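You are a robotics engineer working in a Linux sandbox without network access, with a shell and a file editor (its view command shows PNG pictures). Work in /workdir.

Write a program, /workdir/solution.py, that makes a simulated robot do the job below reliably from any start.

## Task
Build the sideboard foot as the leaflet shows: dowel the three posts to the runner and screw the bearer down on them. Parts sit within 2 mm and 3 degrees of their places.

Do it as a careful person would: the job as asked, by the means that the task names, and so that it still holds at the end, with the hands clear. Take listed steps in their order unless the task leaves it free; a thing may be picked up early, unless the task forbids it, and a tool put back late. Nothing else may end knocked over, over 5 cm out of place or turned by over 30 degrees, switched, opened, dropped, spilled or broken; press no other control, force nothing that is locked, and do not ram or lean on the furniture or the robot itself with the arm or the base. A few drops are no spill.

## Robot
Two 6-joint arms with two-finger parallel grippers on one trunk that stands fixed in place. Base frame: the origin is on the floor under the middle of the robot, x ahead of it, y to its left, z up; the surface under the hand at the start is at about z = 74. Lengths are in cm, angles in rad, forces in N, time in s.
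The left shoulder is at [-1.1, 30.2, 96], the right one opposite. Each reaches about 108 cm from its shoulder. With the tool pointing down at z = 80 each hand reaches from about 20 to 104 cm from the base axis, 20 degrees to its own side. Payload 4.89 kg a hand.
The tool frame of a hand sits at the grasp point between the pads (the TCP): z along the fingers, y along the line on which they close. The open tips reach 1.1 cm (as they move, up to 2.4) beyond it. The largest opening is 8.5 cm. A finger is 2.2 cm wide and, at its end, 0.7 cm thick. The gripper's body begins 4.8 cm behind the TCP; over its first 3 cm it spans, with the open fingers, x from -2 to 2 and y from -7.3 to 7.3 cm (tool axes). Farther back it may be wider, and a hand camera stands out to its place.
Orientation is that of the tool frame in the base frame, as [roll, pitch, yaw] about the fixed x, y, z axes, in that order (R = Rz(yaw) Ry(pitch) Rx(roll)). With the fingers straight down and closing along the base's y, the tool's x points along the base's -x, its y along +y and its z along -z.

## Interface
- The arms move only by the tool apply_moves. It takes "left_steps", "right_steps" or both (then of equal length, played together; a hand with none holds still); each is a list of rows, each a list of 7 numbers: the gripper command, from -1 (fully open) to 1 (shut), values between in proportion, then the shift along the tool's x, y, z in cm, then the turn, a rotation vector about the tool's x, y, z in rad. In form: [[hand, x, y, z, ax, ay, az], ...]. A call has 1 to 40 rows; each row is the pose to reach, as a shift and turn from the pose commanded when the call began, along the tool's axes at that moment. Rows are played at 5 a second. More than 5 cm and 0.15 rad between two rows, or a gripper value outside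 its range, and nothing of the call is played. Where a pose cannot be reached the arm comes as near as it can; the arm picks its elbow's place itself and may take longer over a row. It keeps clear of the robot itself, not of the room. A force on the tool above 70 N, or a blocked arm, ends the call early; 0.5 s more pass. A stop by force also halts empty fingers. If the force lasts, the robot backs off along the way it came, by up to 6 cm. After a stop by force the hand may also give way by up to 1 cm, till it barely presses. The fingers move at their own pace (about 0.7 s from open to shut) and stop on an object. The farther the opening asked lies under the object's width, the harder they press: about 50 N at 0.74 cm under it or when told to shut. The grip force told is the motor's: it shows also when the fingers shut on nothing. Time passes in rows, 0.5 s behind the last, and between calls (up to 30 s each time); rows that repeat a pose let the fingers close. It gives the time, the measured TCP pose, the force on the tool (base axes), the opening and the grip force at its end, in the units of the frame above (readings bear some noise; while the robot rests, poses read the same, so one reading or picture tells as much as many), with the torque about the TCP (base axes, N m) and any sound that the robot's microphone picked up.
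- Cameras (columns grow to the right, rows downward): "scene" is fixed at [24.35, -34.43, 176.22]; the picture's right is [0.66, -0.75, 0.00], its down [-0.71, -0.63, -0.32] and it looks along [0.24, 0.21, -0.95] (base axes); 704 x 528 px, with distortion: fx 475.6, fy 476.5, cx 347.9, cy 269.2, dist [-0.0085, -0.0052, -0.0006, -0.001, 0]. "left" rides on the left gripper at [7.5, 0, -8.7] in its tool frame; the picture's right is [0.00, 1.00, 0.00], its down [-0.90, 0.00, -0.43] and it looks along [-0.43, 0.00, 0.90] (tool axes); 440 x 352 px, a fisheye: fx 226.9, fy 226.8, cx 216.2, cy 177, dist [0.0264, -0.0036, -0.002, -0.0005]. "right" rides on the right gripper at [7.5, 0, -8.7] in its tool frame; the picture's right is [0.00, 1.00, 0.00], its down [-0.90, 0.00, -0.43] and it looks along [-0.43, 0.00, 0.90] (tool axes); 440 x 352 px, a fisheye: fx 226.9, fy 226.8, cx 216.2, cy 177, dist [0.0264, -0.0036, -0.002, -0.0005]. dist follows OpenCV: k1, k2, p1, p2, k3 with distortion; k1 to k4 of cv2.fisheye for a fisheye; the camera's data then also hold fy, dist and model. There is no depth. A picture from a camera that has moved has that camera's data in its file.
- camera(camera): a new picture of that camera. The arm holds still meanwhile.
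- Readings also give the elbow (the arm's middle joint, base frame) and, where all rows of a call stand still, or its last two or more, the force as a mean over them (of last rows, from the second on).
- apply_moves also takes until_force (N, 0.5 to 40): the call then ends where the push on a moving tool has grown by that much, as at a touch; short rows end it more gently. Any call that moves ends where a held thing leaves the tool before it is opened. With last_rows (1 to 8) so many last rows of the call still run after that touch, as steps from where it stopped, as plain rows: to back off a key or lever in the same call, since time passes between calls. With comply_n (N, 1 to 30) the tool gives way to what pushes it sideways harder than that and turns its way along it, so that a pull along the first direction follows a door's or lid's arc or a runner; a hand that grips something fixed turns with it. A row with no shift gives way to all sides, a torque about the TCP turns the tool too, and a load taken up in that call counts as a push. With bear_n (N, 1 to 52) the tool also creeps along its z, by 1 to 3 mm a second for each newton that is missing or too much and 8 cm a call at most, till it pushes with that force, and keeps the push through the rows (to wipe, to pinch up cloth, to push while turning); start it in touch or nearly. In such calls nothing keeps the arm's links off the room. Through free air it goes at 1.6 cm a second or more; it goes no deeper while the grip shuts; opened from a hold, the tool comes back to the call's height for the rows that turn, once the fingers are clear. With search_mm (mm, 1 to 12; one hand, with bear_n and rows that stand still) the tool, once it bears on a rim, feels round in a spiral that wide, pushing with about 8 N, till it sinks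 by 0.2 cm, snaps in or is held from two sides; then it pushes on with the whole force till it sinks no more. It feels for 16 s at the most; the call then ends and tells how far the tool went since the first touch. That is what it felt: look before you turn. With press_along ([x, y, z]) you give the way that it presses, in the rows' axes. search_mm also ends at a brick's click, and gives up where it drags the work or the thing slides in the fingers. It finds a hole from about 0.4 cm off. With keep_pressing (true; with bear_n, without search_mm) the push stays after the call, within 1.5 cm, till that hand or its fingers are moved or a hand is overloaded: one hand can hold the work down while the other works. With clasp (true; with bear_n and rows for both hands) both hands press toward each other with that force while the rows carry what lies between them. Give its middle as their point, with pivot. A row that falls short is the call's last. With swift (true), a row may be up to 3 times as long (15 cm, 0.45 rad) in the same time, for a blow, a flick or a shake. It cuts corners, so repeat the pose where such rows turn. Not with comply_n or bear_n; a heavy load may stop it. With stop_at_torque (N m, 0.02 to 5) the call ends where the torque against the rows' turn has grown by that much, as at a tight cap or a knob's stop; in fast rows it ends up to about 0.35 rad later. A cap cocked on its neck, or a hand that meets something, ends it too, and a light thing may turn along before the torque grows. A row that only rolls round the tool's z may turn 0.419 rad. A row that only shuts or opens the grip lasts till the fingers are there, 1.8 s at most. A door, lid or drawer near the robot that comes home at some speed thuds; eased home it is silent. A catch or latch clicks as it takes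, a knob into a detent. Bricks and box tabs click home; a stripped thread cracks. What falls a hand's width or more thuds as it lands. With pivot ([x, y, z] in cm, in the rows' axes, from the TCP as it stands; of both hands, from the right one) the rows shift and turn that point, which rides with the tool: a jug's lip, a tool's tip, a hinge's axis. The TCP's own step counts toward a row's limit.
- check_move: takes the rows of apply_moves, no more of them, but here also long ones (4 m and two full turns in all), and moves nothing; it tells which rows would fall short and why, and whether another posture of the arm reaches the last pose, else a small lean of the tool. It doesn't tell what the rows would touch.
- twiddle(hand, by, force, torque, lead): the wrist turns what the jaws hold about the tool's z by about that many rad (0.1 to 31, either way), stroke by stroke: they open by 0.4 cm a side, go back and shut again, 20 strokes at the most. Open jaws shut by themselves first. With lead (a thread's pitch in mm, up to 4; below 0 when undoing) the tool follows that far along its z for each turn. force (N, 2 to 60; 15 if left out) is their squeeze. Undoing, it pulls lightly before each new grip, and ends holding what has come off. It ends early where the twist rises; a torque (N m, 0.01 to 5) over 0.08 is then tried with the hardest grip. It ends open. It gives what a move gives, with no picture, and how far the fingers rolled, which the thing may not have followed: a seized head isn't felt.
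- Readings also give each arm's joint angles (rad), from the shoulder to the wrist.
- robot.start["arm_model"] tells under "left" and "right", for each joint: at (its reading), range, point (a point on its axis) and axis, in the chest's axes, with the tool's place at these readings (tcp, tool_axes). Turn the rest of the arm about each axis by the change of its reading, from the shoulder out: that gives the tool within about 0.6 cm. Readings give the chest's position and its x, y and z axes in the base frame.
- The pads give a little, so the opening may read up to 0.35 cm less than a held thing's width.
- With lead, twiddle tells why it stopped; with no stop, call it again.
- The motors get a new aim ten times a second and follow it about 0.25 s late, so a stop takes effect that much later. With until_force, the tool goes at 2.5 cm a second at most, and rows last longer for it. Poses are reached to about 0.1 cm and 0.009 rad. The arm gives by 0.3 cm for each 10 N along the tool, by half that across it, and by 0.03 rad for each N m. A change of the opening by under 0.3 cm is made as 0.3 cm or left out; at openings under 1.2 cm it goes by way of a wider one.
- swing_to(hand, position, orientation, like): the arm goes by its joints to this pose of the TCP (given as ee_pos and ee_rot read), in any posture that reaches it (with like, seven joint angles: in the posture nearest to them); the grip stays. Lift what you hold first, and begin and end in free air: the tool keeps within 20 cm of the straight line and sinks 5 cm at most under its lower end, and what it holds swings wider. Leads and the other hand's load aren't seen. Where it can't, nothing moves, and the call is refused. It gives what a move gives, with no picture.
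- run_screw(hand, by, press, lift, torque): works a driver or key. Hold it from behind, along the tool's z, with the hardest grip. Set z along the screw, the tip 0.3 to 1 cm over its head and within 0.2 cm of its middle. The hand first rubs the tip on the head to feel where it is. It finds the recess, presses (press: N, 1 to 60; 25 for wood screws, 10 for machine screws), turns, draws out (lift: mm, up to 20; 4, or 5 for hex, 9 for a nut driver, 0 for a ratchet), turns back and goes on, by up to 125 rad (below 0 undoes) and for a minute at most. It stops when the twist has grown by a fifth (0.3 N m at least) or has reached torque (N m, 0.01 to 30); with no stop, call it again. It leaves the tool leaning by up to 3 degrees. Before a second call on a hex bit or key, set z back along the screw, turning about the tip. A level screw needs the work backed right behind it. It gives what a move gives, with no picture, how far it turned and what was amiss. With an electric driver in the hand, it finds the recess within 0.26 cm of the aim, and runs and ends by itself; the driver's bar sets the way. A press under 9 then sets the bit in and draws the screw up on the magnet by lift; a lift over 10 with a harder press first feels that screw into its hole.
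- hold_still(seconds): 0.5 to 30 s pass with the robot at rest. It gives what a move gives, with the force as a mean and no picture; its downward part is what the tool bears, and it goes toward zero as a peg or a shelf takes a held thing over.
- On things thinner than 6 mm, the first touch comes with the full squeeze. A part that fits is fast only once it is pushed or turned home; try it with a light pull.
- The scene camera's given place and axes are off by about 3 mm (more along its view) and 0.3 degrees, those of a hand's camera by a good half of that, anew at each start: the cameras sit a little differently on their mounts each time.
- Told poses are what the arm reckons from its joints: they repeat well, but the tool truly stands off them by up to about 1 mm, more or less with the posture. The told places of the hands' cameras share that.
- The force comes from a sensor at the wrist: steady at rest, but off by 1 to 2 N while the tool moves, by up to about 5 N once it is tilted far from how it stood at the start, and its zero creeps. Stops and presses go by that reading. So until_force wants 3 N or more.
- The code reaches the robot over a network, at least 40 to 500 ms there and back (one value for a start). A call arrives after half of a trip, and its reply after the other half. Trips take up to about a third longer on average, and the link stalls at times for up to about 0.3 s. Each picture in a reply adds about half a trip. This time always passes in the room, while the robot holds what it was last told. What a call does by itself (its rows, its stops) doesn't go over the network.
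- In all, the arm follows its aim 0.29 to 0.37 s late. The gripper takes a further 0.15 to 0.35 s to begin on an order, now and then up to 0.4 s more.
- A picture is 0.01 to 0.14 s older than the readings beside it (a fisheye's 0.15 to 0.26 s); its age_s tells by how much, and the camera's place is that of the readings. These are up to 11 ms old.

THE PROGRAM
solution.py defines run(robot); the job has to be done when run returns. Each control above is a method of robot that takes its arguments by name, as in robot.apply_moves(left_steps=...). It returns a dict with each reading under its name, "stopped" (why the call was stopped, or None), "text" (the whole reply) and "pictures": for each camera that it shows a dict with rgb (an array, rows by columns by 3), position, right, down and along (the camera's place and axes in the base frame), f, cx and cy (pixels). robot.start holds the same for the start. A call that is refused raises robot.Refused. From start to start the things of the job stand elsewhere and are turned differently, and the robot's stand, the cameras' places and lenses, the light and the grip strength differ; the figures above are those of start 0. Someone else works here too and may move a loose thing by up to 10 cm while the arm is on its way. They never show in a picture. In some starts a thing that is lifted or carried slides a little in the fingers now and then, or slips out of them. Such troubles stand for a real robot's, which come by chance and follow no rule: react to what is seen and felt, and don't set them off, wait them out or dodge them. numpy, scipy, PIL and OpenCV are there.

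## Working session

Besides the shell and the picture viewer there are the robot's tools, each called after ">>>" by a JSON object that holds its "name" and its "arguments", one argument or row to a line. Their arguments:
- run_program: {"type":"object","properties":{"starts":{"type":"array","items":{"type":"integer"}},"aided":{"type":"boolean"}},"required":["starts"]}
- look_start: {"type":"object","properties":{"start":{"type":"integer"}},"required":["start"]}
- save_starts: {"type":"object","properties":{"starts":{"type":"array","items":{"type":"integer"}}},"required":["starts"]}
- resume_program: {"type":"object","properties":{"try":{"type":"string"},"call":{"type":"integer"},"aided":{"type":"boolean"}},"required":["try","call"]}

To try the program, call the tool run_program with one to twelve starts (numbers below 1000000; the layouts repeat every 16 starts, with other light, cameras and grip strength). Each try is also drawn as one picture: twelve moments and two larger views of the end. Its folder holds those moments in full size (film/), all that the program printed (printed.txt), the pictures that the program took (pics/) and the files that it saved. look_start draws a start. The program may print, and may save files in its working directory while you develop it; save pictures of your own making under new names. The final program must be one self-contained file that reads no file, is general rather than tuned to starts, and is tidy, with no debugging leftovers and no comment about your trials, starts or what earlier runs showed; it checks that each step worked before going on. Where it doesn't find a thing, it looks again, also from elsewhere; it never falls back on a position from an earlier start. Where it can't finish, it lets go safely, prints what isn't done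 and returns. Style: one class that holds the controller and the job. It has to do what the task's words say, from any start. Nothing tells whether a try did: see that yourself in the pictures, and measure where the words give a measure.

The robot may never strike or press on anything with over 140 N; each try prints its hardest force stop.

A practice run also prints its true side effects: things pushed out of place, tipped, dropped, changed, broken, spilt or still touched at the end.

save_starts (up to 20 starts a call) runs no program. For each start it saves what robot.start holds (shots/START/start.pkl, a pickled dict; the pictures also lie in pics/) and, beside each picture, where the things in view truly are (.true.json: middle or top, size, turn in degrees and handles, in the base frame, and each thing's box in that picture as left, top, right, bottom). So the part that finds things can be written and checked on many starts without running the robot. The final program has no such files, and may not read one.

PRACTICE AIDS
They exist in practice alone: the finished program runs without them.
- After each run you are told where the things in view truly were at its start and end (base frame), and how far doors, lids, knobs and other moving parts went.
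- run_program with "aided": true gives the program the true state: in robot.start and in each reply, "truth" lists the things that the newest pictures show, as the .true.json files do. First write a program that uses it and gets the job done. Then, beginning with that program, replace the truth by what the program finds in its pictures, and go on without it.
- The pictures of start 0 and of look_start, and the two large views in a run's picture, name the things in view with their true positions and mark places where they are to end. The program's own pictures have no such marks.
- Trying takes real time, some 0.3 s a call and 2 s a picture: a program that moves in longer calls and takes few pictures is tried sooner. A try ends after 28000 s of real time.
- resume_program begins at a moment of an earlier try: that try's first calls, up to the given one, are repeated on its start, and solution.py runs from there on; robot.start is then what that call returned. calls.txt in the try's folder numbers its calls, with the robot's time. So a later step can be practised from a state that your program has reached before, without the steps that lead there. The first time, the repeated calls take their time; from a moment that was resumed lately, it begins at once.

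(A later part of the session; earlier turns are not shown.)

```bash
cd /workdir; cat dev/a_vision.py
```

```text
"""Builds the sideboard foot: dowels and posts on the runner, the bearer screwed down on them.

Lengths are in cm, angles in rad, forces in N. A pose is a 4 x 4 matrix in the base frame. A part's
frame has its origin in the middle of its box, x along its length and z up.
"""
from collections import namedtuple
from functools import partial
from itertools import product
from types import SimpleNamespace as Record

import cv2
import numpy as np
from scipy import ndimage
from scipy.interpolate import RegularGridInterpolator
from scipy.optimize import least_squares
from scipy.spatial.transform import Rotation

BENCH = 74.0
BENCH_TINT = np.array([0.84, 1.0, 1.12])
AREA = (16.0, 84.0, -66.0, 46.0)

Part = namedtuple('Part', 'name size marks mark_radius layer edged', defaults=((), 0.0, 'solid', True))
RUNNER = Part('runner', (36.0, 5.0, 2.6), (-14.1, -10.9, 0.0, 10.9, 14.1), 0.38)
BEARER = Part('bearer', (33.0, 5.0, 1.8), (-12.5, 0.0, 12.5), 0.24)
WIDE = Part('wide post', (5.6, 3.6, 6.0), (0.0,), 0.15, 'pale')
NARROW = Part('narrow post', (4.0, 3.6, 6.0), (0.0,), 0.15, 'pale')
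DOWEL = Part('dowel', (0.8, 0.8, 3.0))
STAND = Part('stand', (12.0, 6.0, 3.9))
BLOCK = Part('tool block', (19.0, 7.0, 7.0), (), 0.45)
DRIVER = Part('driver', (3.95, 3.95, 10.4))
HAND_DRIVER = Part('hand driver', (3.4, 3.4, 13.0), edged=False)
DRIVER_SEAT = 4.2
COUNTERSINK = 0.1
VOXEL = 0.3


# ---------------------------------------------------------------------------------------- geometry

def pose(position=(0, 0, 0), turn=(0, 0, 0)):
    """The pose with this position and rotation vector."""
    out = np.eye(4)
    out[:3, :3] = Rotation.from_rotvec(turn).as_matrix()
    out[:3, 3] = position
    return out


def upright(x, y, z, yaw):
    return pose((x, y, z), (0, 0, yaw))


def inverse(frame):
    return np.linalg.inv(frame)


def carry(frame, points):
    """Points given in a frame, in that frame's parent."""
    return np.asarray(points, float) @ frame[:3, :3].T + frame[:3, 3]


def turn_of(frame):
    return Rotation.from_matrix(frame[:3, :3]).as_rotvec()


def yaw_of(frame):
    return np.arctan2(frame[1, 0], frame[0, 0])


def wrap(angle, period=2 * np.pi):
    return (angle + period / 2) % period - period / 2


def tip_reach(width):
    """How far the finger tips stand beyond the TCP at this opening."""
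    return 2.4 - 5.7 * (1 - np.sqrt(1 - (width / 11.4 - 0.1) ** 2))


MOUNT = pose((7.5, 0, -8.7), (0, -0.4455, 0)) @ pose(turn=(0, 0, np.pi / 2))


# ---------------------------------------------------------------------------------------- pictures

def project(view, points, frame=None):
    """Pixels of base-frame points in a fisheye view."""
    frame = view.frame if frame is None else frame
    local = (np.asarray(points, float) - frame[:3, 3]) @ frame[:3, :3]
    radius = np.hypot(local[..., 0], local[..., 1]) + 1e-9
    angle = np.minimum(np.arctan2(radius, local[..., 2]), 1.5)
    bent = angle * np.polyval([*view.dist[::-1], 1.0], angle ** 2)
    return local[..., :2] * (bent / radius)[..., None] * view.focal + view.centre


def cast(view, pixels, height):
    """Where the rays through these pixels meet the level plane at this height."""
    flat = (np.asarray(pixels, float) - view.centre) / view.focal
    bent = np.hypot(flat[..., 0], flat[..., 1]) + 1e-9
    angle = bent
    for _ in range(5):
        angle = bent / np.polyval([*view.dist[::-1], 1.0], angle ** 2)
    rays = np.concatenate([flat * (np.sin(angle) / bent)[..., None], np.cos(angle)[..., None]], -1)
    rays = rays @ view.frame[:3, :3].T
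    return view.frame[:3, 3] + rays * ((height - view.frame[2, 3]) / rays[..., 2])[..., None]


def sample(image, pixels):
    """The image at these pixels, zero outside it."""
    grid = np.asarray(pixels, np.float32)
    rows = grid.reshape(-1, grid.shape[-2], 2)
    out = cv2.remap(image, rows[..., 0], rows[..., 1], cv2.INTER_LINEAR, borderMode=cv2.BORDER_CONSTANT)
    return out.reshape(grid.shape[:-1] + image.shape[2:])


def cover(view, mask, points, grow=2):
    """Clears the mask where a convex body with these corners is seen."""
    points = np.asarray(points, float)
    share = np.linspace(0, 1, 5)[:, None, None, None]
    filled = (points[:, None] * share + points[None] * (1 - share)).reshape(-1, 3)
    outline = cv2.convexHull(np.round(project(view, filled)).astype(np.int32))
    cv2.fillConvexPoly(mask, outline, 0)
    cv2.polylines(mask, [outline], True, 0, 2 * grow + 1)


def finger_boxes(width):
    """The gripper's fingers and links as (low corner, high corner) in the tool frame, for +y."""
    half, tip = width / 2, tip_reach(width)
    return [((-1.15, half, tip - 4.0), (1.15, half + 0.8, tip)),
            ((-0.9, half, tip - 6.0), (0.9, half + 1.7, tip - 1.6)),
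            ((-1.9, half * 0.8 + 0.2, tip - 7.5), (1.9, half + 3.6, tip - 4.6)),
            ((-1.9, 0.5 * half + 0.6, -9.0), (1.9, 7.5, tip - 6.0))]


def make_view(picture, width, mount_error):
    """A hand camera's picture with its corrected pose, colour maps and the mask of usable pixels."""
    told = np.eye(4)
    left, _, right = np.linalg.svd(np.array([picture['right'], picture['down'], picture['along']], float).T)
    told[:3, :3], told[:3, 3] = left @ right, picture['position']
    view = Record(told=told, frame=told @ mount_error, tool=told @ inverse(MOUNT),
                  dist=np.array(picture['dist'], float), centre=np.array([picture['cx'], picture['cy']]),
                  focal=np.array([picture['f'], picture['fy']]))
    rgb = cv2.GaussianBlur(picture['rgb'].astype(np.float32), (0, 0), 0.7)
    rows, columns = np.indices(rgb.shape[:2])
    usable = ((np.hypot(columns - view.centre[0], rows - view.centre[1]) < 1.04 * view.focal[0])
              & (rows < view.centre[1] + 0.56 * view.focal[1])).astype(np.uint8)
    usable[:2] = usable[:, :2] = usable[:, -2:] = 0
    for (low, high), side in product(finger_boxes(width), (1, -1)):
        cover(view, usable, carry(view.tool, np.array(list(product(*zip(low, high)))) * (1, side, 1)))
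    view.usable = usable.astype(np.float32)
    red, green, blue = rgb[usable > 0].T
    blueness = (blue - red) / (blue + red + 20)
    bench = np.median(rgb[usable > 0][blueness > 0.55 * np.percentile(blueness, 92)], axis=0)
    view.rgb = rgb * (BENCH_TINT * bench[1] / bench).astype(np.float32)
    view.light = np.log(rgb.mean(axis=2) + 8)
    view.warmth = (view.rgb[..., 0] - view.rgb[..., 2]) / (view.rgb[..., 0] + view.rgb[..., 2] + 20)
    glare = np.clip((rgb.min(axis=2) - 215) / 25, 0, 1)
    view.solid = np.maximum(np.clip((view.warmth + 0.105) / 0.06, 0, 1), glare)
    view.pale = view.solid * np.clip((0.17 - view.warmth) / 0.05, 0, 1)
    hue, saturation = hue_of(view.rgb)
    view.orange = (np.clip((saturation - 0.6) / 0.12, 0, 1) * np.clip((13 - np.abs(hue - 19)) / 3, 0, 1)).astype(np.float32)
    return view


def hue_of(rgb):
    """Hue in degrees and saturation of colours in the last axis."""
    red, green, blue = np.moveaxis(np.asarray(rgb, float), -1, 0)
    high, low = np.max(rgb, axis=-1), np.min(rgb, axis=-1)
    return np.degrees(np.arctan2(np.sqrt(3) * (green - blue), 2 * red - green - blue)), (high - low) / (high + 1)


# ---------------------------------------------------------------------------------------- fitting

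def box_edges(size, eye):
    """Points on the box edges seen from the eye (box frame): place, direction, on the outline or not."""
    size = np.asarray(size, float)
    points, directions, outline = [], [], []
    for axis in range(3):
        first, second = (axis + 1) % 3, (axis + 2) % 3
        for a, b in product((-1, 1), repeat=2):
            seen = [sign * eye[k] > size[k] / 2 for k, sign in ((first, a), (second, b))]
            if not any(seen):
                continue
            count = int(np.clip(size[axis] / 0.3, 4, 28))
            edge = np.zeros((count, 3))
            edge[:, axis] = np.linspace(-1, 1, count) * (size[axis] / 2 - min(0.35, size[axis] / 5))
            edge[:, first], edge[:, second] = a * size[first] / 2, b * size[second] / 2
            points.append(edge)
            directions.append(np.tile(np.eye(3)[axis], (count, 1)))
            outline.append(np.full(count, not all(seen)))
    return np.concatenate(points), np.concatenate(directions), np.concatenate(outline)


def peak(scores):
    """Sub-sample index and height of the highest value in each row, and whether it is a true peak."""
    best = np.argmax(scores, axis=1)
    inner = np.clip(best, 1, scores.shape[1] - 2)
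    before, at, after = (scores[np.arange(len(best)), inner + k] for k in (-1, 0, 1))
    shift = 0.5 * (before - after) / np.minimum(before - 2 * at + after, -1e-9)
    return inner + np.clip(shift, -0.5, 0.5), at, best == inner


def find_edges(view, usable, part, frame, reach):
    """Looks across the part's predicted edges, up to reach pixels away, for the real ones."""
    points, directions, outline = box_edges(part.size, carry(inverse(frame), view.frame[:3, 3]))
    pixels = project(view, carry(frame, points))
    along = project(view, carry(frame, points + 0.05 * directions)) - pixels
    length = np.linalg.norm(along, axis=1, keepdims=True)
    along /= length + 1e-9
    normals = along[:, ::-1] * (1, -1)
    inward = project(view, carry(frame, points * 0.98)) - pixels
    normals *= np.where(np.sum(normals * inward, axis=1) > 0, -1, 1)[:, None]
    steps = np.arange(-reach - 1, reach + 1.1, 0.5)
    grid = (pixels[:, None] + steps[:, None] * normals[:, None])[None] + \
        np.array([-1.5, 0, 1.5])[:, None, None, None] * along[:, None]
    seen = (sample(usable, grid[1])[:, np.abs(steps) <= 3] > 0.99).all(axis=1) & (length[:, 0] > 0.08) & part.edged
    free = sample(usable, grid[1])[:, 2:-2] > 0.99
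    solid = sample(view.solid, grid).mean(axis=0)
    if reach > 3:
        seen &= outline
        scores = (solid[:, :-4] - solid[:, 4:]) * (1 - 0.4 * np.abs(steps[2:-2]) / reach)
        floor = 0.15
    else:
        colour = sample(view.rgb, grid).mean(axis=0)
        change = colour[:, 4:] - colour[:, :-4]
        change -= 0.6 * change.mean(axis=2, keepdims=True)
        scores = np.linalg.norm(change, axis=2) / (colour.mean(axis=(1, 2))[:, None] + 10)
        floor = 0.035
    index, height, true = peak(scores * free)
    offsets = steps[2] + 0.5 * index
    found = seen & true & (height > floor)
    kinds = np.stack([directions[:, 0], 1 - directions[:, 0]], axis=1)
    return Record(points=points[found], normals=normals[found], weights=np.clip(height / floor / 3, 0.3, 1)[found],
                  pixels=(pixels + offsets[:, None] * normals)[found],
                  votes=kinds[found], sought=kinds[seen].sum(axis=0))


def find_mark(view, usable, frame, place, radius, reach):
    """The pixel of a dark round hole near this place of the frame, and its darkness (None if hidden)."""
    step = 0.03
    line = np.arange(-int((reach + 2.2 * radius) / step), int((reach + 2.2 * radius) / step) + 1) * step
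    patch = np.stack([*np.meshgrid(line, line, indexing='ij'), np.zeros((len(line),) * 2)], -1) + place
    pixels = project(view, carry(frame, patch))
    middle = len(line) // 2
    near = slice(middle - int(1.4 * radius / step), middle + int(1.4 * radius / step) + 1)
    if sample(usable, pixels[near, near]).min() < 0.99:
        return None, None
    light = sample(view.light, pixels)
    level = np.median(light)
    dark = np.clip(level - light, -0.2, 0.75) * (sample(usable, pixels) > 0.99)
    score = cv2.GaussianBlur(dark, (0, 0), 0.6 * radius / step) - cv2.GaussianBlur(dark, (0, 0), 1.4 * radius / step)
    window = np.hypot(*np.meshgrid(line, line)) <= reach
    row, column = np.unravel_index(np.argmax(np.where(window, score, -1)), score.shape)
    if np.hypot(line[row], line[column]) > reach - 1.5 * step:
        return None, 0.0
    shift = [peak(np.array([cut]))[0][0] - 1 for cut in (score[row - 1:row + 2, column], score[row, column - 1:column + 2])]
    spot = np.add(place, (line[row] + step * shift[0], line[column] + step * shift[1], 0))
    return project(view, carry(frame, spot)), float(score[row, column])


def observe(view, usable, part, frame, reach, marks):
    """The edge points and holes of a part found in a view, as constraints along pixel directions.

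    Each has votes for the part's place across and along its length; sought sums those of all in view.
    """
    seen = find_edges(view, usable, part, frame, reach)
    seen.edges, seen.marks = len(seen.points), []
    for x in marks if reach <= 4 else ():
        place = np.array([x, 0, part.size[2] / 2 - COUNTERSINK * (part is BEARER)])
        pixel, darkness = find_mark(view, usable, frame, place, part.mark_radius, 0.45)
        seen.sought = seen.sought + (0, 4 * (darkness is not None))
        if darkness and darkness > 0.33 * part.mark_radius:
            seen.marks.append(x)
            seen.points = np.vstack([seen.points, place, place])
            seen.normals = np.vstack([seen.normals, np.eye(2)])
            seen.pixels = np.vstack([seen.pixels, pixel, pixel])
            seen.votes = np.vstack([seen.votes, (0, 2), (0, 2)])
            seen.weights = np.append(seen.weights, [16 * part.mark_radius] * 2)
    return seen


def misfit(view, seen, frame, camera=None):
    return np.sum((project(view, carry(frame, seen.points), camera) - seen.pixels) * seen.normals, axis=1)


def soften(errors, scale):
    """Residuals whose squares sum to a Cauchy loss."""
    return np.sign(errors) * scale * np.sqrt(np.log1p((errors / scale) ** 2))


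def mask_for(view, things):
    """The view's usable pixels without those that show these things."""
    mask = view.usable.copy()
    for thing in things:
        cover(view, mask, thing.corners())
    return mask


class Thing:
    """Something on the bench: its kind, its pose, its open holes and what rides on it."""

    def __init__(self, part, frame):
        self.part, self.frame, self.holes, self.riders = part, frame, list(part.marks), []
        self.in_hand = self.width = None

    def put(self, frame):
        for rider in self.riders:
            rider.put(frame @ inverse(self.frame) @ rider.frame)
        self.frame = frame

    def corners(self):
        return carry(self.frame, np.array(list(product((-0.5, 0.5), repeat=3))) * self.part.size)

    def top(self):
        return self.corners()[:, 2].max()

    def spot(self, x, y, z):
        """The upright pose over a place of this thing, at a height over the floor."""
        return upright(*carry(self.frame, (x, y, 0))[:2], z, yaw_of(self.frame))


ON_BENCH = (3.0, 3.0, 0, 0, 0, 0.5)


def fit(views, thing, slack=ON_BENCH, reaches=(10, 6, 4, 2.5, 2), others=()):
    """Refines the pose of a thing with what rides on it, as far as the other things let it be seen.

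    slack is the prior's spread along and about the thing's axes; 0 is fixed. The result's quality is
    the share of the edge points and holes in view that lie where the pose puts them.
    """
    free = np.flatnonzero(slack)
    members = [thing] + thing.riders
    sights = [Record(view=view, member=member, offset=inverse(thing.frame) @ member.frame,
                     alone=mask_for(view, [other for other in (*members, *others) if other is not member]),
                     open=mask_for(view, [other for other in (*members, *others) if other.top() > member.top() + 0.1]))
              for view, member in product(views, members)]

    def placed(values):
        change = np.zeros(6)
        change[free] = values
        return thing.frame @ pose(change[:3], change[3:])

    def misfits(values):
        frame = placed(values)
        return [misfit(sight.view, s, frame @ sight.offset) for sight, s in zip(sights, seen)]

    def residuals(trial):
        return np.concatenate([s.weights * soften(errors, max(0.7, reach / 4)) for s, errors in zip(seen, misfits(trial))]
                              + [trial / np.asarray(slack)[free]])

    values = np.zeros(len(free))
    for reach in reaches:
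        seen = [observe(sight.view, sight.alone if reach > 3 else sight.open, sight.member.part,
                        placed(values) @ sight.offset, reach, sight.member.holes) for sight in sights]
        values = least_squares(residuals, values, method='lm', max_nfev=40).x
    good = sum(s.votes[np.abs(errors) < 1.2].sum(axis=0) for s, errors in zip(seen, misfits(values)))
    sought = sum(s.sought for s in seen)
    return Record(part=thing.part, frame=placed(values), quality=np.mean(good / np.maximum(sought, 8)), sought=sought,
                  marks={x for sight, s in zip(sights, seen) if sight.member is thing for x in s.marks})


def calibrate(views, start):
    """The camera's error on its mount, from views of the runner's holes with the hand turned differently."""
    values = np.zeros(9)
    spread = np.array([0.15, 0.15, 0.15, 0.004, 0.004, 0.004, 2, 2, 0.2])

    def unpack(trial):
        return pose(trial[:3], trial[3:6]), start @ upright(trial[6], trial[7], 0, trial[8])

    for reach in (6, 4, 3, 2):
        error, frame = unpack(values)
        for view in views:
            view.frame = view.told @ error
        seen = [observe(view, view.usable, RUNNER, frame, reach, RUNNER.marks) for view in views]

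        def residuals(trial):
            error, frame = unpack(trial)
            return np.concatenate([s.weights * soften(misfit(v, s, frame, v.told @ error), max(0.7, reach / 4))
                                   for v, s in zip(views, seen)] + [trial / spread])

        values = least_squares(residuals, values, method='lm', x_scale=spread).x
    error, frame = unpack(values)
    errors = np.concatenate([misfit(v, s, frame, v.told @ error)[s.edges:] for v, s in zip(views, seen)])
    return error, frame, errors


# ---------------------------------------------------------------------------------------- searching

def plan_grid(step, area=AREA):
    return np.stack(np.meshgrid(np.arange(area[0], area[1], step), np.arange(area[2], area[3], step),
                                indexing='ij'), -1)


def hull(views, grid, height, layer='solid'):
    """How surely no view sees the bench through each point of a level grid, and how many views see it."""
    points = np.dstack([grid, np.full(grid.shape[:2], height)])
    solid, count = np.ones(grid.shape[:2], np.float32), np.zeros(grid.shape[:2])
    for view in views:
        pixels = project(view, points)
        usable = sample(view.usable, pixels) > 0.99
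        solid = np.where(usable, np.minimum(solid, sample(getattr(view, layer), pixels)), solid)
        count += usable
    return solid * (count > 0), count


def candidates(views, part, top, count, area=AREA):
    """Poses at which the views show an outline like that of the part's top at this height, best first."""
    step, gap, rim = 0.25, 0.4, 1.2
    grid = plan_grid(step, area)
    solid, seen = hull(views, grid, top - 0.1, part.layer)
    solid[seen == 0] = 0.6
    length, width = part.size[:2]
    half = int((np.hypot(length, width) / 2 + rim) / step) + 2
    x, y = np.meshgrid(*[np.arange(-half, half + 1) * step] * 2, indexing='ij')
    best, yaws = np.zeros_like(solid), np.zeros_like(solid)
    for yaw in np.arange(-np.pi, 0, min(0.13, 0.9 / length)):
        along = np.abs(x * np.cos(yaw) + y * np.sin(yaw)) - length / 2
        across = np.abs(y * np.cos(yaw) - x * np.sin(yaw)) - width / 2
        zones = [(0.7, (along < 0) & (across < 0)),
                 (0.3, (along < 0) & (along > -0.8) & (across < 0)),
                 (-0.45, (along > gap) & (along < rim) & (across < 0)),
                 (-0.45, (across > gap) & (across < rim) & (along < 0))]
        kernel = sum(weight * zone / zone.sum() for weight, zone in zones)
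        score = cv2.filter2D(solid, -1, kernel.astype(np.float32), borderType=cv2.BORDER_REPLICATE)
        yaws[score > best] = yaw
        best = np.maximum(best, score)
    found = []
    while len(found) < count and best.max() > 0.45:
        cell = np.unravel_index(np.argmax(best), best.shape)
        found.append(upright(*grid[cell], top - part.size[2] / 2, yaws[cell]))
        best[np.linalg.norm(grid - grid[cell], axis=2) < max(3.0, length / 5)] = 0
    return found


def clutter_map(views, things):
    """A function that tells how far places are from anything on the bench besides these things."""
    step = 0.5
    grid = plan_grid(step, (0, 100, -70, 70))
    solid, seen = hull(views, grid, BENCH)
    clutter = (solid > 0.5) | (seen == 0)
    for thing in things:
        local = carry(inverse(thing.frame), np.dstack([grid, np.zeros(grid.shape[:2])]))
        clutter &= (np.abs(local[..., :2]) > np.divide(thing.part.size[:2], 2) + 2).any(axis=-1)
    distance = step * ndimage.distance_transform_edt(~ndimage.binary_opening(clutter, np.ones((7, 7))))
    return RegularGridInterpolator((grid[:, 0, 0], grid[0, :, 1]), distance, 'nearest', bounds_error=False, fill_value=0)


def carve(views, middle, reach, others, layer):
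    """Places over the bench round a middle, and how surely each is filled by something besides the others."""
    (x, y), heights = middle, np.arange(BENCH - 0.45, BENCH + 15, VOXEL)
    grid = plan_grid(VOXEL, (x - reach, x + reach, y - reach, y + reach))
    places = np.stack([np.dstack([grid, np.full(grid.shape[:2], z)]) for z in heights], axis=2)
    solid = np.dstack([filled * (seen > 1) for filled, seen in (hull(views, grid, z, layer) for z in heights)])
    solid[places[..., 2] < BENCH] = 0
    for other in others:
        solid[(np.abs(carry(inverse(other.frame), places)) < np.divide(other.part.size, 2)).all(axis=-1)] = 0
    return places, solid


def stretched_poses(views, part, middle, others, clearance):
    """For each long lump round a place that is no other thing: poses of the part along it, rolled any way."""
    places, solid = carve(views, middle, 30, others, 'solid')
    solid[clearance(places[:, :, 0, :2]) < 1] = 0
    points = places[solid > 0.5]
    unexplained = sum(sample(mask_for(view, others), project(view, points)[None])[0] for view in views)
    solid[solid > 0.5] = unexplained > 0.5
    labels, count = ndimage.label(ndimage.binary_opening(solid > 0.5, np.ones((3, 3, 3))))
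    for label in 1 + np.argsort(-np.bincount(labels.ravel())[1:])[:3]:
        points = places[labels == label]
        centre = points.mean(axis=0)
        axis = np.linalg.eigh(np.cov(points.T))[1][:, -1]
        centre += axis * np.mean(np.percentile((points - centre) @ axis, (0.5, 99.5)))
        along = upright(*centre, np.arctan2(axis[1], axis[0])) @ pose(turn=(0, -np.arcsin(axis[2]), 0))
        yield [along @ pose(turn=(roll, 0, 0)) for roll in np.arange(0, np.pi, np.pi / 8)]


def tumbled_poses(views, part, middle, others, clearance):
    """For each lump round a place that is no other thing: poses, turned any way, at which the part fills it."""
    places, solid = carve(views, middle, 22, others, 'solid')
    solid = (solid + carve(views, middle, 22, others, part.layer)[1]) / 2
    lumps = ndimage.uniform_filter(solid, 13, mode='constant') - 0.02 * (places[..., 2] - BENCH)
    lumps[clearance(places[:, :, 0, :2]) < 1] = 0
    shell = np.array(list(product((-1, -0.5, 0, 0.5, 1), repeat=3)))
    shell = shell[(np.abs(shell) == 1).sum(axis=1) > 1] * (np.divide(part.size, 2) - 0.1)
    flat = [Rotation.from_euler('xyz', (*tip, yaw)) for tip in ((0, 0), (np.pi / 2, 0), (0, np.pi / 2)) for yaw in np.arange(0, np.pi, 0.1)]
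    turns = Rotation.concatenate([*flat, Rotation.random(2000, random_state=0)])
    bodies = np.round(np.einsum('tij,pj->tpi', turns.as_matrix(), shell) / VOXEL).astype(int)
    for _ in range(4):
        lump = np.unravel_index(np.argmax(lumps), lumps.shape)
        if lumps[lump] < 0.45:
            break
        cells = np.array(list(product(range(-4, 5, 2), range(-4, 5, 2), range(-2, 5)))) + lump
        scores = np.array([solid[tuple(np.clip(bodies + cell, 0, np.subtract(solid.shape, 1)).T)].mean(axis=0) for cell in cells])
        order = np.argsort(-scores.max(axis=0))
        yield [pose(places[0, 0, 0] + VOXEL * cells[np.argmax(scores[:, k])], turns[k].as_rotvec())
               for k in (*order[order < len(flat)][:5], *order[order >= len(flat)][:7])]
        lumps[np.linalg.norm(places[..., :2] - places[lump][:2], axis=-1) < 5] = 0


def foot_darkness(views, post):
    """How dark the end of a post that its z points to is where the foot has its dowel holes."""
    ring = np.array([(0.27 * np.cos(angle), 0.27 * np.sin(angle), 3) for angle in np.arange(0, 6.2, 0.5)])
    holes = np.vstack([ring + (x, 0, 0) for x in ((-1.6, 1.6) if post.part is WIDE else (0,))])
    face = np.array(list(product(np.linspace(-1.5, 1.5, 7), (-1.0, -0.8, 0.8, 1.0), [3])))

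    def light(view, spots):
        return np.median(sample(view.light, project(view, carry(post.frame, spots))))

    return np.median([light(view, face) - light(view, holes) for view in views])


def sink_contrast(view, bearer):
    """How much the face of the bearer that its z points to stands out where its top has a countersink."""
    def ring(radius):
        spots = [(radius * np.cos(angle), radius * np.sin(angle), 0.9) for angle in np.arange(0, 6.2, 0.2)]
        return sample(view.light, project(view, carry(bearer.frame, [spots])))[0]

    return np.mean(np.abs(ring(0.35) - ring(0.6)))


def driver_spots(views, count):
    """Places at which the views show something tall and orange, best first."""
    grid, score, spots = plan_grid(0.25), 0, []
    for z in (88.0, 91.0, 94.0):
        points = np.dstack([grid, np.full(grid.shape[:2], z)])
        orange = [sample(view.orange * view.usable, project(view, points)) for view in views]
        score = score + (np.sum(orange, axis=0) - 0.7 * np.max(orange, axis=0)) * hull(views, grid, z)[0]
    score = cv2.GaussianBlur(score, (0, 0), 5)
    while len(spots) < count and score.max() > 0.1:
        spots.append(grid[np.unravel_index(np.argmax(score), score.shape)])
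        score[np.linalg.norm(grid - spots[-1], axis=2) < 5] = 0
    return spots


def fit_block(views, spot):
    """The tool block under a driver at this place; the driver stands at its -x end."""
    near = [view for view in views if np.linalg.norm(view.frame[:2, 3] - spot) < 40]
    starts = [upright(*spot, BENCH + 3.5, yaw) @ pose((DRIVER_SEAT, 0, 0)) for yaw in np.arange(-np.pi, np.pi, 0.3)]
    driver = Thing(DRIVER._replace(size=(4.6, 4.6, 15)), upright(*spot, 89, 0))
    return max((fit(near, Thing(BLOCK, start), reaches=(7, 4, 2.5), others=[driver]) for start in starts),
               key=lambda seen: seen.quality)


def yellowness(colours):
    return np.log((colours[..., 1] + 5) / (colours[..., 2] + 5))


def slot_yellowness(views, stand, slot):
    """How yellow the greyest part of the thing in a slot is, leaving out glare."""
    disc = np.array([(r * np.cos(angle), r * np.sin(angle), 0) for r in (0.12, 0.22, 0.32) for angle in np.arange(0, 6.2, 0.4)])
    spots = carry(stand, disc + (*slot, 2.9))
    colours = np.concatenate([sample(view.rgb, project(view, spots)) for view in views])
    light = colours.mean(axis=1)
    return np.percentile(yellowness(colours[light <= max(205, np.percentile(light, 30))]), 18)


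def panel_ends(view, tool):
    """Where along the tool the dark panel on the front of the held driver seems to begin and to end."""
    def rim(along):
        strip = np.array([[(2.1, y, z) for z in along] for y in (-0.8, -0.4, 0, 0.4, 0.8)])
        red, _, blue = sample(view.rgb, project(view, carry(tool, strip))).mean(axis=0).T
        return along[np.argmax(ndimage.gaussian_filter1d(red - blue, 8, order=1))]

    near = rim(np.arange(5.5, -1.5, -0.01))
    return near, rim(near + np.arange(4, 7.6, 0.015))
```

```bash
cd /workdir; sed -n 1,520p dev/b_job.py
```

```text
# ---------------------------------------------------------------------------------------- the job

HANDS = ('left', 'right')
OTHER = {'left': 'right', 'right': 'left'}
OPEN = 8.5
FLIP = np.diag([-1.0, 1.0, -1.0, 1.0])
QUARTERS = (0, np.pi / 2, np.pi, -np.pi / 2)
SURVEY = (((54, 2, 108), (40, -40, 106)), ((68, 20, 108), (64, -36, 108)), ((40, 26, 106), (40, -12, 106)))
PARKING = {'left': (48, 42, 106), 'right': (52, -52, 110)}
SLOTS = tuple(product((-4.5, -1.5, 1.5, 4.5), (-1.5, 1.5)))
STATIONS = (('left', WIDE, -12.5, (-14.1, -10.9)), ('middle', NARROW, 0.0, (0.0,)), ('right', WIDE, 12.5, (10.9, 14.1)))
RUNNER_TOP = BENCH + 2.6
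DOWEL_TOP = RUNNER_TOP + 1.4
POST_TOP = RUNNER_TOP + 6.0
BEARER_TOP = POST_TOP + 1.8
SCREW_HEAD = BENCH + 4.75
SCREW_HANG = 4.1
DRIVER_TOP = BENCH + 22.45
BLOCK_TOP = BENCH + 7.0
BIT = pose((0, 0, -16.62))
PANEL, TILT_PER_CM = 6.31, 0.053
NUDGES = (0.0, 0.25, -0.25, 0.5, -0.5)
SAG = 3.0
POST_PLAY = (0.01, 0.1, 0.5, 0.05, 0, 0)
FINE = (3, 2.5, 2)
TIPPING = 0.96
SIDE_PITCHES = np.radians([38, 44, 50])
TUMBLED = (1.0, 1.0, 1.0, 0.4, 0.4, 0.4)


class Trouble(Exception):
    """A step cannot be finished."""


class Slipped(Exception):
    """The thing that is named has left the fingers."""


def pointing_down(point, yaw=0.0):
    """The tool pose with the fingers straight down; at yaw 0 the camera is on the robot's side."""
    return upright(*point, yaw) @ FLIP


def heading(tool):
    return np.arctan2(-tool[0, 1], tool[1, 1])


def raised(frame, height):
    return pose((0, 0, height)) @ frame


def at_height(frame, z):
    return raised(frame, z - frame[2, 3])


def between(start, goal, stride):
    """Poses along the straight way from start to goal, close enough for rows."""
    shift, turn = goal[:3, 3] - start[:3, 3], turn_of(inverse(start) @ goal)
    count = int(max(1, np.ceil(np.linalg.norm(shift) / stride), np.ceil(np.linalg.norm(turn) / 0.13)))
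    return [pose(share * shift) @ start @ pose(turn=share * turn) for share in np.arange(1, count + 1) / count]


def lattice(low, high):
    """Points spread over a box."""
    return np.array(list(product(*[np.linspace(a, b, int((b - a) / 2) + 2) for a, b in zip(low, high)])))


def hand_points(width):
    """Points all over the gripper, its camera and the wrist, in the tool frame."""
    fingers = np.vstack([lattice(*box) for box in finger_boxes(width)])
    return np.vstack([fingers, fingers * (1, -1, 1), lattice((4, -2, -12), (9.5, 2, -8)),
                      lattice((-4, -4, -26), (4, 4, -9))])


def gap(points, things):
    """The least distance from the points to the things."""
    outside = [np.abs(carry(inverse(thing.frame), points)) - np.divide(thing.part.size, 2) for thing in things]
    return min((np.linalg.norm(np.maximum(each, 0), axis=-1).min() for each in outside), default=np.inf)


def laid_down(part, frame, spot):
    """The pose square on the bench at a spot with the same face up; a post that lies points along the spot's x."""
    there = inverse(spot) @ frame
    up = np.argmax(np.abs(there[2, :3]))
    ahead = 2 if up != 2 else np.argmax(np.abs(there[0, :2]))
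    square = pose((0, 0, part.size[up] / 2))
    square[2, :3], square[0, :3] = (np.copysign(1, there[row, axis]) * np.eye(3)[axis] for row, axis in ((2, up), (0, ahead)))
    square[1, :3] = np.cross(square[2, :3], square[0, :3])
    return spot @ square


MEETING = pointing_down((37, 6, 90)) @ pose(turn=(np.pi / 4, 0, 0))


class FootBuilder:
    """The controller of both arms and the job that they do."""

    def __init__(self, robot):
        self.robot = robot
        self.reading = robot.start
        self.aim = {hand: self.tool(hand) for hand in HANDS}
        self.opening = dict.fromkeys(HANDS, OPEN)
        self.mount = {hand: np.eye(4) for hand in HANDS}
        self.held = dict.fromkeys(HANDS)
        self.things, self.posts = [], []
        self.runner = self.bearer = self.block = self.stand = self.driver = None

    # ------------------------------------------------------------------------------------ moving

    def tool(self, hand):
        return pose(self.reading[f'{hand}_ee_pos'],
                    Rotation.from_euler('xyz', self.reading[f'{hand}_ee_rot']).as_rotvec())

    def height(self, hand):
        return self.reading[f'{hand}_ee_pos'][2]

    def width(self, hand):
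        return self.reading[f'{hand}_width']

    def push(self, hand):
        return self.reading[f'{hand}_ft_force'][2]

    def rows(self, hand, way):
        grip = 1 - 2 * self.opening[hand] / OPEN
        steps = [inverse(self.aim[hand]) @ goal for goal in way]
        return [[grip, *step[:3, 3].tolist(), *turn_of(step).tolist()] for step in steps]

    def play(self, ways, **options):
        """Leads the hands through their lists of poses; True if they were stopped or fell short."""
        length, stopped = max(map(len, ways.values())), False
        for first in range(0, length, 22):
            stretch = {hand: [way[min(k, len(way) - 1)] for k in range(first, min(first + 22, length))]
                       for hand, way in ways.items()}
            self.reading = self.robot.apply_moves(**{f'{hand}_steps': self.rows(hand, way)
                                                     for hand, way in stretch.items()}, **options)
            for hand, way in stretch.items():
                went = np.linalg.norm(way[-1][:3, 3] - self.aim[hand][:3, 3]) > 1
                off = np.abs(way[-1][:3, 3] - self.tool(hand)[:3, 3]).max()
                askew = np.linalg.norm(turn_of(inverse(way[-1]) @ self.tool(hand)))
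                stopped = stopped or bool(self.reading['stopped']) or \
                    ('out of reach' in self.reading['text'] and (off > 0.3 or askew > 0.02))
                self.aim[hand] = self.tool(hand) if stopped or (went and off > 0.13 and self.push(hand) < 5) else way[-1]
            self.check_loads()
            if stopped:
                break
        return stopped

    def check_loads(self):
        for hand, load in self.held.items():
            if load and self.width(hand) < load.width - 0.4:
                self.held[hand], load.frame = None, self.tool(hand) @ load.in_hand
                self.jaws(hand, OPEN)
                raise Slipped(load)

    def way(self, hand, goals, stride=4.0, rest=0):
        poses = [self.aim[hand]]
        for goal in goals:
            poses += between(poses[-1], goal, stride)
        return poses[1:] + poses[-1:] * rest

    def move(self, hand, *goals, stride=4.0, rest=0, **options):
        return self.play({hand: self.way(hand, goals, stride, rest)}, **options)

    def lift(self, hand, height, stride=2.0, rest=0):
        self.move(hand, raised(self.aim[hand], height), stride=stride, rest=rest)

    def rise(self, hand, z):
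        """Goes straight up to this height, also out of a hard push."""
        for _ in range(3):
            if not self.move(hand, at_height(self.aim[hand], z), stride=2):
                break

    def lower(self, hand, z, force, stride=0.25):
        """Goes straight down to this height, or until the push has grown by this force; True at a touch."""
        return self.move(hand, at_height(self.aim[hand], z), stride=stride, until_force=force)

    def jaws(self, hand, opening):
        self.opening[hand] = opening
        self.play({hand: [self.aim[hand]] * 3})
        return self.width(hand)

    def settle(self, hand, goal, reach=0.0):
        """Brings the point at this reach along the tool to its goal as closely as the arm can."""
        point = (0, 0, reach)
        for _ in range(4):
            shift = carry(goal, point) - carry(self.tool(hand), point)
            turn = turn_of(goal @ inverse(self.tool(hand)))
            if np.abs(shift[:2]).max() < 0.055 and np.abs(turn).max() < 0.009:
                break
            turned = pose(turn=turn * (np.abs(turn) > 0.005)) @ self.aim[hand]
            turned[:3, 3] += carry(self.aim[hand], point) - carry(turned, point) + shift * (0.8, 0.8, 0)
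            self.move(hand, turned, rest=1)

    def standing(self, *without):
        return [thing for thing in self.things if thing not in without and thing not in self.held.values()]

    def room(self, hand, tools, *without):
        """How near the hand and its load, which may sag, come to the things on the bench at these poses."""
        points = hand_points(self.opening[hand])
        load = self.held[hand]
        if load:
            size = np.array(load.part.size)
            body = carry(load.in_hand, lattice(-size / 2, size / 2))
            if load is self.driver:
                body = np.vstack([body, carry(load.in_hand, lattice((0, 0, -21), (0, 0, 0)))])
            points = np.vstack([points, body, body + (0, 0, SAG / 2), body + (0, 0, SAG)])
        return gap(np.vstack([carry(tool, points) for tool in tools]), self.standing(*without))

    def travel(self, hand, goal, rest=2):
        """Goes up, across at the lowest clear height, and down to the goal; True if it gets there."""
        start = self.aim[hand]
        middle = pointing_down((start[:3, 3] + goal[:3, 3]) / 2, (heading(start) + heading(goal)) / 2)
        for z in np.arange(max(start[2, 3], goal[2, 3]), 130, 1.5):
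            first, second, third = (at_height(each, z) for each in (start, middle, goal))
            if self.room(hand, between(first, second, 2) + between(second, third, 2)) > 1.5:
                break
        stops = [first] * bool(z > start[2, 3] + 0.1) + [second, third] + [goal] * bool(z > goal[2, 3] + 0.1)
        self.move(hand, *stops, rest=rest)
        return np.linalg.norm(self.tool(hand)[:3, 3] - goal[:3, 3]) < 1

    def park(self, hand):
        if np.linalg.norm(self.aim[hand][:3, 3] - PARKING[hand]) > 1:
            self.travel(hand, pointing_down(PARKING[hand]), rest=0)

    def reaches(self, hand, *goals):
        return 'fall short' not in self.robot.check_move(**{f'{hand}_steps': self.rows(hand, goals)})['text']

    def hand_for(self, point, hand):
        """Makes way for this hand to reach down to a point, or for the other one if it is too near the shoulder."""
        self.park(OTHER[hand])
        if self.reaches(hand, pointing_down([*point[:2], 106]), pointing_down(point - (0.3, 0, 0.3))):
            return hand
        self.park(hand)
        return OTHER[hand]

    def grasp(self, hand, frame, turns, *without):
        """The tool pose at a frame, turned against it by one of these angles so that the hand has room."""
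        yaws = sorted((wrap(yaw_of(frame) + turn) for turn in turns), key=abs)
        tools = [pointing_down(frame[:3, 3], yaw) for yaw in yaws if abs(yaw) < 2.2]
        return max(tools, key=lambda tool: min(2.0, self.room(hand, [tool, raised(tool, 7)], *without)))

    def close_on(self, hand, grasp, width):
        """Goes down to a grasp and shuts the fingers; backs off again unless they hold something this wide."""
        opening = self.opening[hand]
        if self.travel(hand, raised(grasp, 5.5), rest=1) and not self.lower(hand, grasp[2, 3], 8, 0.5):
            self.settle(hand, grasp, 1.0)
            if -0.35 < self.jaws(hand, 0) - width < 0.3:
                return True
            self.jaws(hand, opening)
        self.move(hand, raised(grasp, 7), stride=2)
        return False

    def hold(self, hand, thing, in_hand):
        thing.in_hand, thing.width, self.held[hand] = in_hand, self.width(hand), thing

    def let_go(self, hand, opening):
        thing, self.held[hand] = self.held[hand], None
        self.jaws(hand, opening)
        return thing

    def press(self, hand, top, force):
        """Presses with the shut fingers till what is under them is down at this height; True if it is."""
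        self.jaws(hand, 0)
        self.lower(hand, top + 2.0, 6, 0.3)
        for _ in range(6):
            if self.push(hand) > force - 4 or self.height(hand) < top + 1.9:
                break
            self.lift(hand, -0.036 * (force - self.push(hand)), stride=0.4, rest=1)
        reached = self.height(hand) - 2.3
        self.rise(hand, reached + 6)
        return abs(reached - top - 0.03) < 0.17

    # ------------------------------------------------------------------------------------ looking

    def look(self, hand):
        view = make_view(self.robot.camera(camera=hand)['pictures'][hand], self.width(hand), self.mount[hand])
        view.hand = hand
        return view

    def view_from(self, hand, goal):
        while self.room(hand, [goal]) < 1.5:
            goal = raised(goal, 1.5)
        self.travel(hand, goal)
        return self.look(hand)

    def loads(self, *without):
        return [Thing(load.part, self.tool(hand) @ load.in_hand)
                for hand, load in self.held.items() if load and load not in without]

    def fit_thing(self, thing, views, **options):
        """Fits a known thing in views that other things may partly cover."""
        return fit(views, thing, others=self.standing(thing, *thing.riders) + self.loads(thing), **options)

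    def search(self, views, parts, count, area=AREA):
        """The things of these kinds that the views show, best first."""
        found = []
        for part in parts:
            for start in candidates(views, part, BENCH + part.size[2], count, area):
                seen = fit(views, Thing(part, start), reaches=(5, 4, 2.5, 2))
                if seen.quality > 0.5 and len(seen.marks) >= 0.75 * len(part.marks) * (part.layer == 'solid'):
                    found.append(seen)
        return sorted(found, key=lambda seen: -seen.quality)

    def stands_free(self, part, frame, *without):
        inside = carry(frame, lattice(*np.outer((-0.4, 0.4), part.size)))
        return gap(inside, self.standing(*without)) > 0

    def adopt(self, found):
        """Takes the first of the found things that stands clear of the known ones, if there is one."""
        for seen in found:
            if self.stands_free(seen.part, seen.frame):
                self.things.append(Thing(seen.part, seen.frame))
                return self.things[-1]
        return None

    def watch(self, thing, hand, viewpoint, good=0.7, **options):
        """Measures a thing from a viewpoint that depends on its place, and follows it if it has been moved."""
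        for _ in range(4):
            view = self.view_from(hand, viewpoint())
            seen = self.fit_thing(thing, [view], **options)
            if seen.quality < good:
                self.find_again(thing, hand)
                continue
            shift = np.linalg.norm(seen.frame[:2, 3] - thing.frame[:2, 3])
            thing.put(seen.frame)
            if shift < 0.7:
                return view
        raise Trouble(f'the {thing.part.name} cannot be made out')

    def look_around(self, hand, x, y):
        views = []
        for ahead, aside in ((4, -11), (14, 0), (4, 11), (-4, 0)):
            z = 118 if self.held[hand] is self.driver else 102
            views.append(self.view_from(hand, pointing_down((np.clip(x + ahead, 34, 68), y + aside, z))))
            views[-1].usable = mask_for(views[-1], self.loads())
        return views

    def find_again(self, thing, hand):
        """Searches round the place where a thing was."""
        x, y = thing.frame[:2, 3]
        views = self.look_around(hand, x, y)
        reach = 16 + thing.part.size[0] / 2
        before, fits = thing.frame, []
        for start in candidates(views, thing.part, thing.top(), 6, (x - reach, x + reach, y - reach, y + reach)):
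            thing.put(upright(*start[:3, 3], yaw_of(before) + wrap(yaw_of(start) - yaw_of(before), np.pi)))
            seen = self.fit_thing(thing, views, reaches=(6, 4, 2.5, 2))
            if np.linalg.norm(seen.frame[:2, 3] - (x, y)) < 16 and self.stands_free(thing.part, seen.frame, thing, *thing.riders):
                fits.append(seen)
        thing.put(max(fits, key=lambda seen: seen.quality).frame if fits else before)

    def hole_in(self, thing, x, view):
        """The middle of a hole in the top of a thing, and whether the view shows it open."""
        place = np.array([x, 0, thing.part.size[2] / 2 - COUNTERSINK * (thing is self.bearer)])
        pixel, darkness = find_mark(view, view.usable, thing.frame, place, thing.part.mark_radius, 0.6)
        expected = carry(thing.frame, place)
        if darkness and darkness > 0.33 * thing.part.mark_radius:
            return cast(view, pixel, expected[2]), True
        return expected, False

    def measure_load(self, hand, slack):
        """Takes a picture and corrects the held part's pose in the hand."""
        load, view = self.held[hand], self.look(hand)
        fits = []
        for slide in (0, 0.7, 1.4, 2.1, 2.8, 3.5, -0.7):
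            start = self.tool(hand) @ pose((0, 0, slide)) @ load.in_hand
            fits.append(fit([view], Thing(load.part, start), slack, reaches=(4, 4, 2.5, 2, 2)))
            if fits[-1].quality > 0.85:
                break
        load.in_hand = inverse(self.tool(hand)) @ max(fits, key=lambda seen: seen.quality).frame

    # ------------------------------------------------------------------------------------ finding

    def survey(self):
        """Looks over the bench, from new places each time, till all parts and tools are found."""
        self.play({hand: self.way(hand, [at_height(self.aim[hand], 108)]) for hand in HANDS})
        for shift in ((0, 0, 0), (5, -6, -2), (-4, 6, 2), (4, 4, 4)):
            views = []
            for places in SURVEY:
                self.play({hand: self.way(hand, [pointing_down(np.add(place, shift))], rest=2)
                           for hand, place in zip(HANDS, places)})
                views += [self.look(hand) for hand in HANDS]
            boards = self.search(views, [RUNNER, BEARER], 4, (16, 72, -40, 20))
            self.runner = self.runner or self.adopt(s for s in boards if s.part is RUNNER)
            self.bearer = self.bearer or self.adopt(s for s in boards if s.part is BEARER and self.runner)
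            if not self.block:
                blocks = (fit_block(views, spot) for spot in driver_spots(views, 3))
                self.block = self.adopt(seen for seen in blocks if seen.quality > 0.45)
            self.stand = self.stand or self.adopt(s for s in self.search(views, [STAND], 5, (16, 84, -66, 0)) if s.quality > 0.6)
            posts = self.search(views, [WIDE, NARROW], 6, (16, 84, -5, 40))
            self.posts += filter(None, [self.adopt(posts) for _ in range(3 - len(self.posts))])
            if self.runner and self.bearer and self.block and self.stand and len(self.posts) == 3:
                self.driver = Thing(DRIVER, self.block.spot(-DRIVER_SEAT, 0, DRIVER_TOP - DRIVER.size[2] / 2))
                self.block.riders = [self.driver, Thing(HAND_DRIVER, self.block.spot(DRIVER_SEAT, 0, 87.3))]
                self.things += self.block.riders
                self.clearance = clutter_map(views, self.things)
                return views
        raise Trouble('not all parts and tools are found')

    def over_runner(self, x, z, turn=0.0):
        return pointing_down(self.runner.spot(x, 0, z)[:3, 3], yaw_of(self.runner.frame) + np.pi / 2 + turn)

    def overlook(self, thing):
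        """The tool pose from which the camera sees all of a long thing from straight above."""
        return self.grasp('left', thing.spot(0, 0, max(thing.top(), BENCH + 8) + 9), QUARTERS[1::2]) @ pose((-5, 0, 0))

    def calibrate_camera(self, hand):
        for _ in range(3):
            views = [self.watch(self.runner, hand, lambda: self.over_runner(0, 86), 0.5)]
            views += [self.view_from(hand, self.over_runner(-7, z, turn))
                      for z, turn in ((86, 1.1), (86, -1.1), (108, -1.1), (108, 1.1))]
            error, frame, misfits = calibrate(views, self.runner.frame)
            if len(misfits) >= 14 and misfits.std() < 0.4:
                self.mount[hand] = error
                return self.runner.put(frame)
        raise Trouble(f'the {hand} camera cannot be calibrated')

    def sort_posts(self, overview):
        """Tells the narrow post from the wide ones."""
        for view in overview:
            view.frame = view.told @ self.mount[view.hand]
        for post in self.posts:
            views = [self.view_from('left', pointing_down([*post.frame[:2, 3], 88]))]
            views += [view for view in overview if np.linalg.norm(view.frame[:2, 3] - post.frame[:2, 3]) < 30]
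            best = max((fit(views, Thing(part, post.frame @ pose(turn=(0, 0, turn))), reaches=(8, 6, 4, 2.5, 2))
                        for part in (WIDE, NARROW) for turn in (0, np.pi / 2)), key=lambda seen: seen.quality)
            post.part, post.frame = best.part, best.frame
        if [post.part is NARROW for post in self.posts].count(True) != 1:
            raise Trouble('the posts cannot be told apart')

    def sort_slots(self):
        """Tells the stand's dowels from its screws by their colour."""
        def viewpoint(ahead=-2, aside=2.5):
            return self.grasp('right', self.stand.spot(0, 0, 87), QUARTERS[1::2]) @ pose((ahead, aside, 0))

        views = [self.watch(self.stand, 'right', viewpoint, 0.55), self.view_from('right', viewpoint(-2, -2.5)),
                 self.view_from('right', viewpoint(-5, 0))]
        self.stand.put(self.fit_thing(self.stand, views).frame)
        order = sorted(SLOTS, key=partial(slot_yellowness, views, self.stand.frame))
        self.screw_slots, self.dowel_slots = sorted(order[:3]), sorted(order[3:])

    def find_parts(self):
        overview = self.survey()
        self.park('right')
        self.calibrate_camera('left')
        self.sort_posts(overview)
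        self.park('left')
        self.calibrate_camera('right')
        self.sort_slots()

    # ------------------------------------------------------------------------------------ dowels

    def take_dowel(self):
        """Draws a dowel out of the stand; tells with which hand."""
        slot = self.dowel_slots[0]

        def grasp():
            return self.grasp(hand, self.stand.spot(*slot, 80.6), QUARTERS, self.stand)

        for _ in range(4):
            hand = self.hand_for(self.stand.spot(*slot, 80.6)[:3, 3], 'right')
            self.opening[hand] = 2.4
            self.watch(self.stand, hand, lambda: raised(grasp(), 6) @ pose((-2, 0, 0)), 0.55)
            if self.close_on(hand, grasp(), DOWEL.size[0]):
                place = upright(*self.stand.spot(*self.dowel_slots.pop(0), 77.8)[:3, 3], heading(self.tool(hand)))
                in_hand = inverse(self.tool(hand)) @ place
                in_hand[1, 3] = 0
                self.hold(hand, Thing(DOWEL, place), in_hand)
                self.lift(hand, 2, stride=0.5)
                self.lift(hand, 2)
                return hand
        raise Trouble('no dowel comes out of the stand')

    def insert_dowel(self, hand, x):
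        def goal():
            tool = self.grasp(hand, self.runner.spot(x, 0, RUNNER_TOP + 4.6), np.arange(0, 6, np.pi / 6), self.runner)
            return tool @ pose((-self.held[hand].in_hand[0, 3], 0, 0))

        for _ in range(3):
            self.watch(self.runner, hand, lambda: at_height(goal(), 85) @ pose((-2, 0, 0)))
            self.travel(hand, goal(), rest=1)
            self.settle(hand, goal(), 4.3)
            self.lower(hand, RUNNER_TOP + 2.8, 15, 0.15)
            if self.height(hand) < RUNNER_TOP + 3.9:
                self.let_go(hand, 2.4)
                self.runner.holes.remove(x)
                return self.rise(hand, 82.5)
        raise Trouble('the dowel does not go into its hole')

    def set_dowel(self, x):
        hand = self.take_dowel()
        self.insert_dowel(hand, x)
        if not any(self.press(hand, DOWEL_TOP, force) for force in (48, 60)):
            raise Trouble('the dowel does not go home')

    # ------------------------------------------------------------------------------------ posts

    def take_post(self, post):
        """Lifts a post by its ends; tells with which hand."""
        def grasp():
            return self.grasp(hand, raised(post.frame, 0.7), QUARTERS[1::2], post)

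        for _ in range(4):
            hand = self.hand_for(raised(post.frame, 0.7)[:3, 3], 'left')
            self.opening[hand] = post.part.size[0] + 2.0
            self.watch(post, hand, lambda: raised(grasp(), 8))
            if self.close_on(hand, grasp(), post.part.size[0]):
                self.hold(hand, post, inverse(grasp()) @ post.frame)
                self.lift(hand, 3, stride=1.5, rest=2)
                return hand
        raise Trouble(f'the {post.part.name} cannot be gripped')

    def insert_post(self, hand, post, x):
        def goal():
            seats = [self.runner.spot(x, 0, DOWEL_TOP + 3.3) @ pose(turn=(0, 0, turn)) for turn in (0, np.pi)]
            return min((seat @ inverse(post.in_hand) for seat in seats), key=lambda tool: abs(heading(tool)))

        for _ in range(3):
            self.watch(self.runner, hand, lambda: self.over_runner(x, 87) @ pose((-4, 0, 0)))
```

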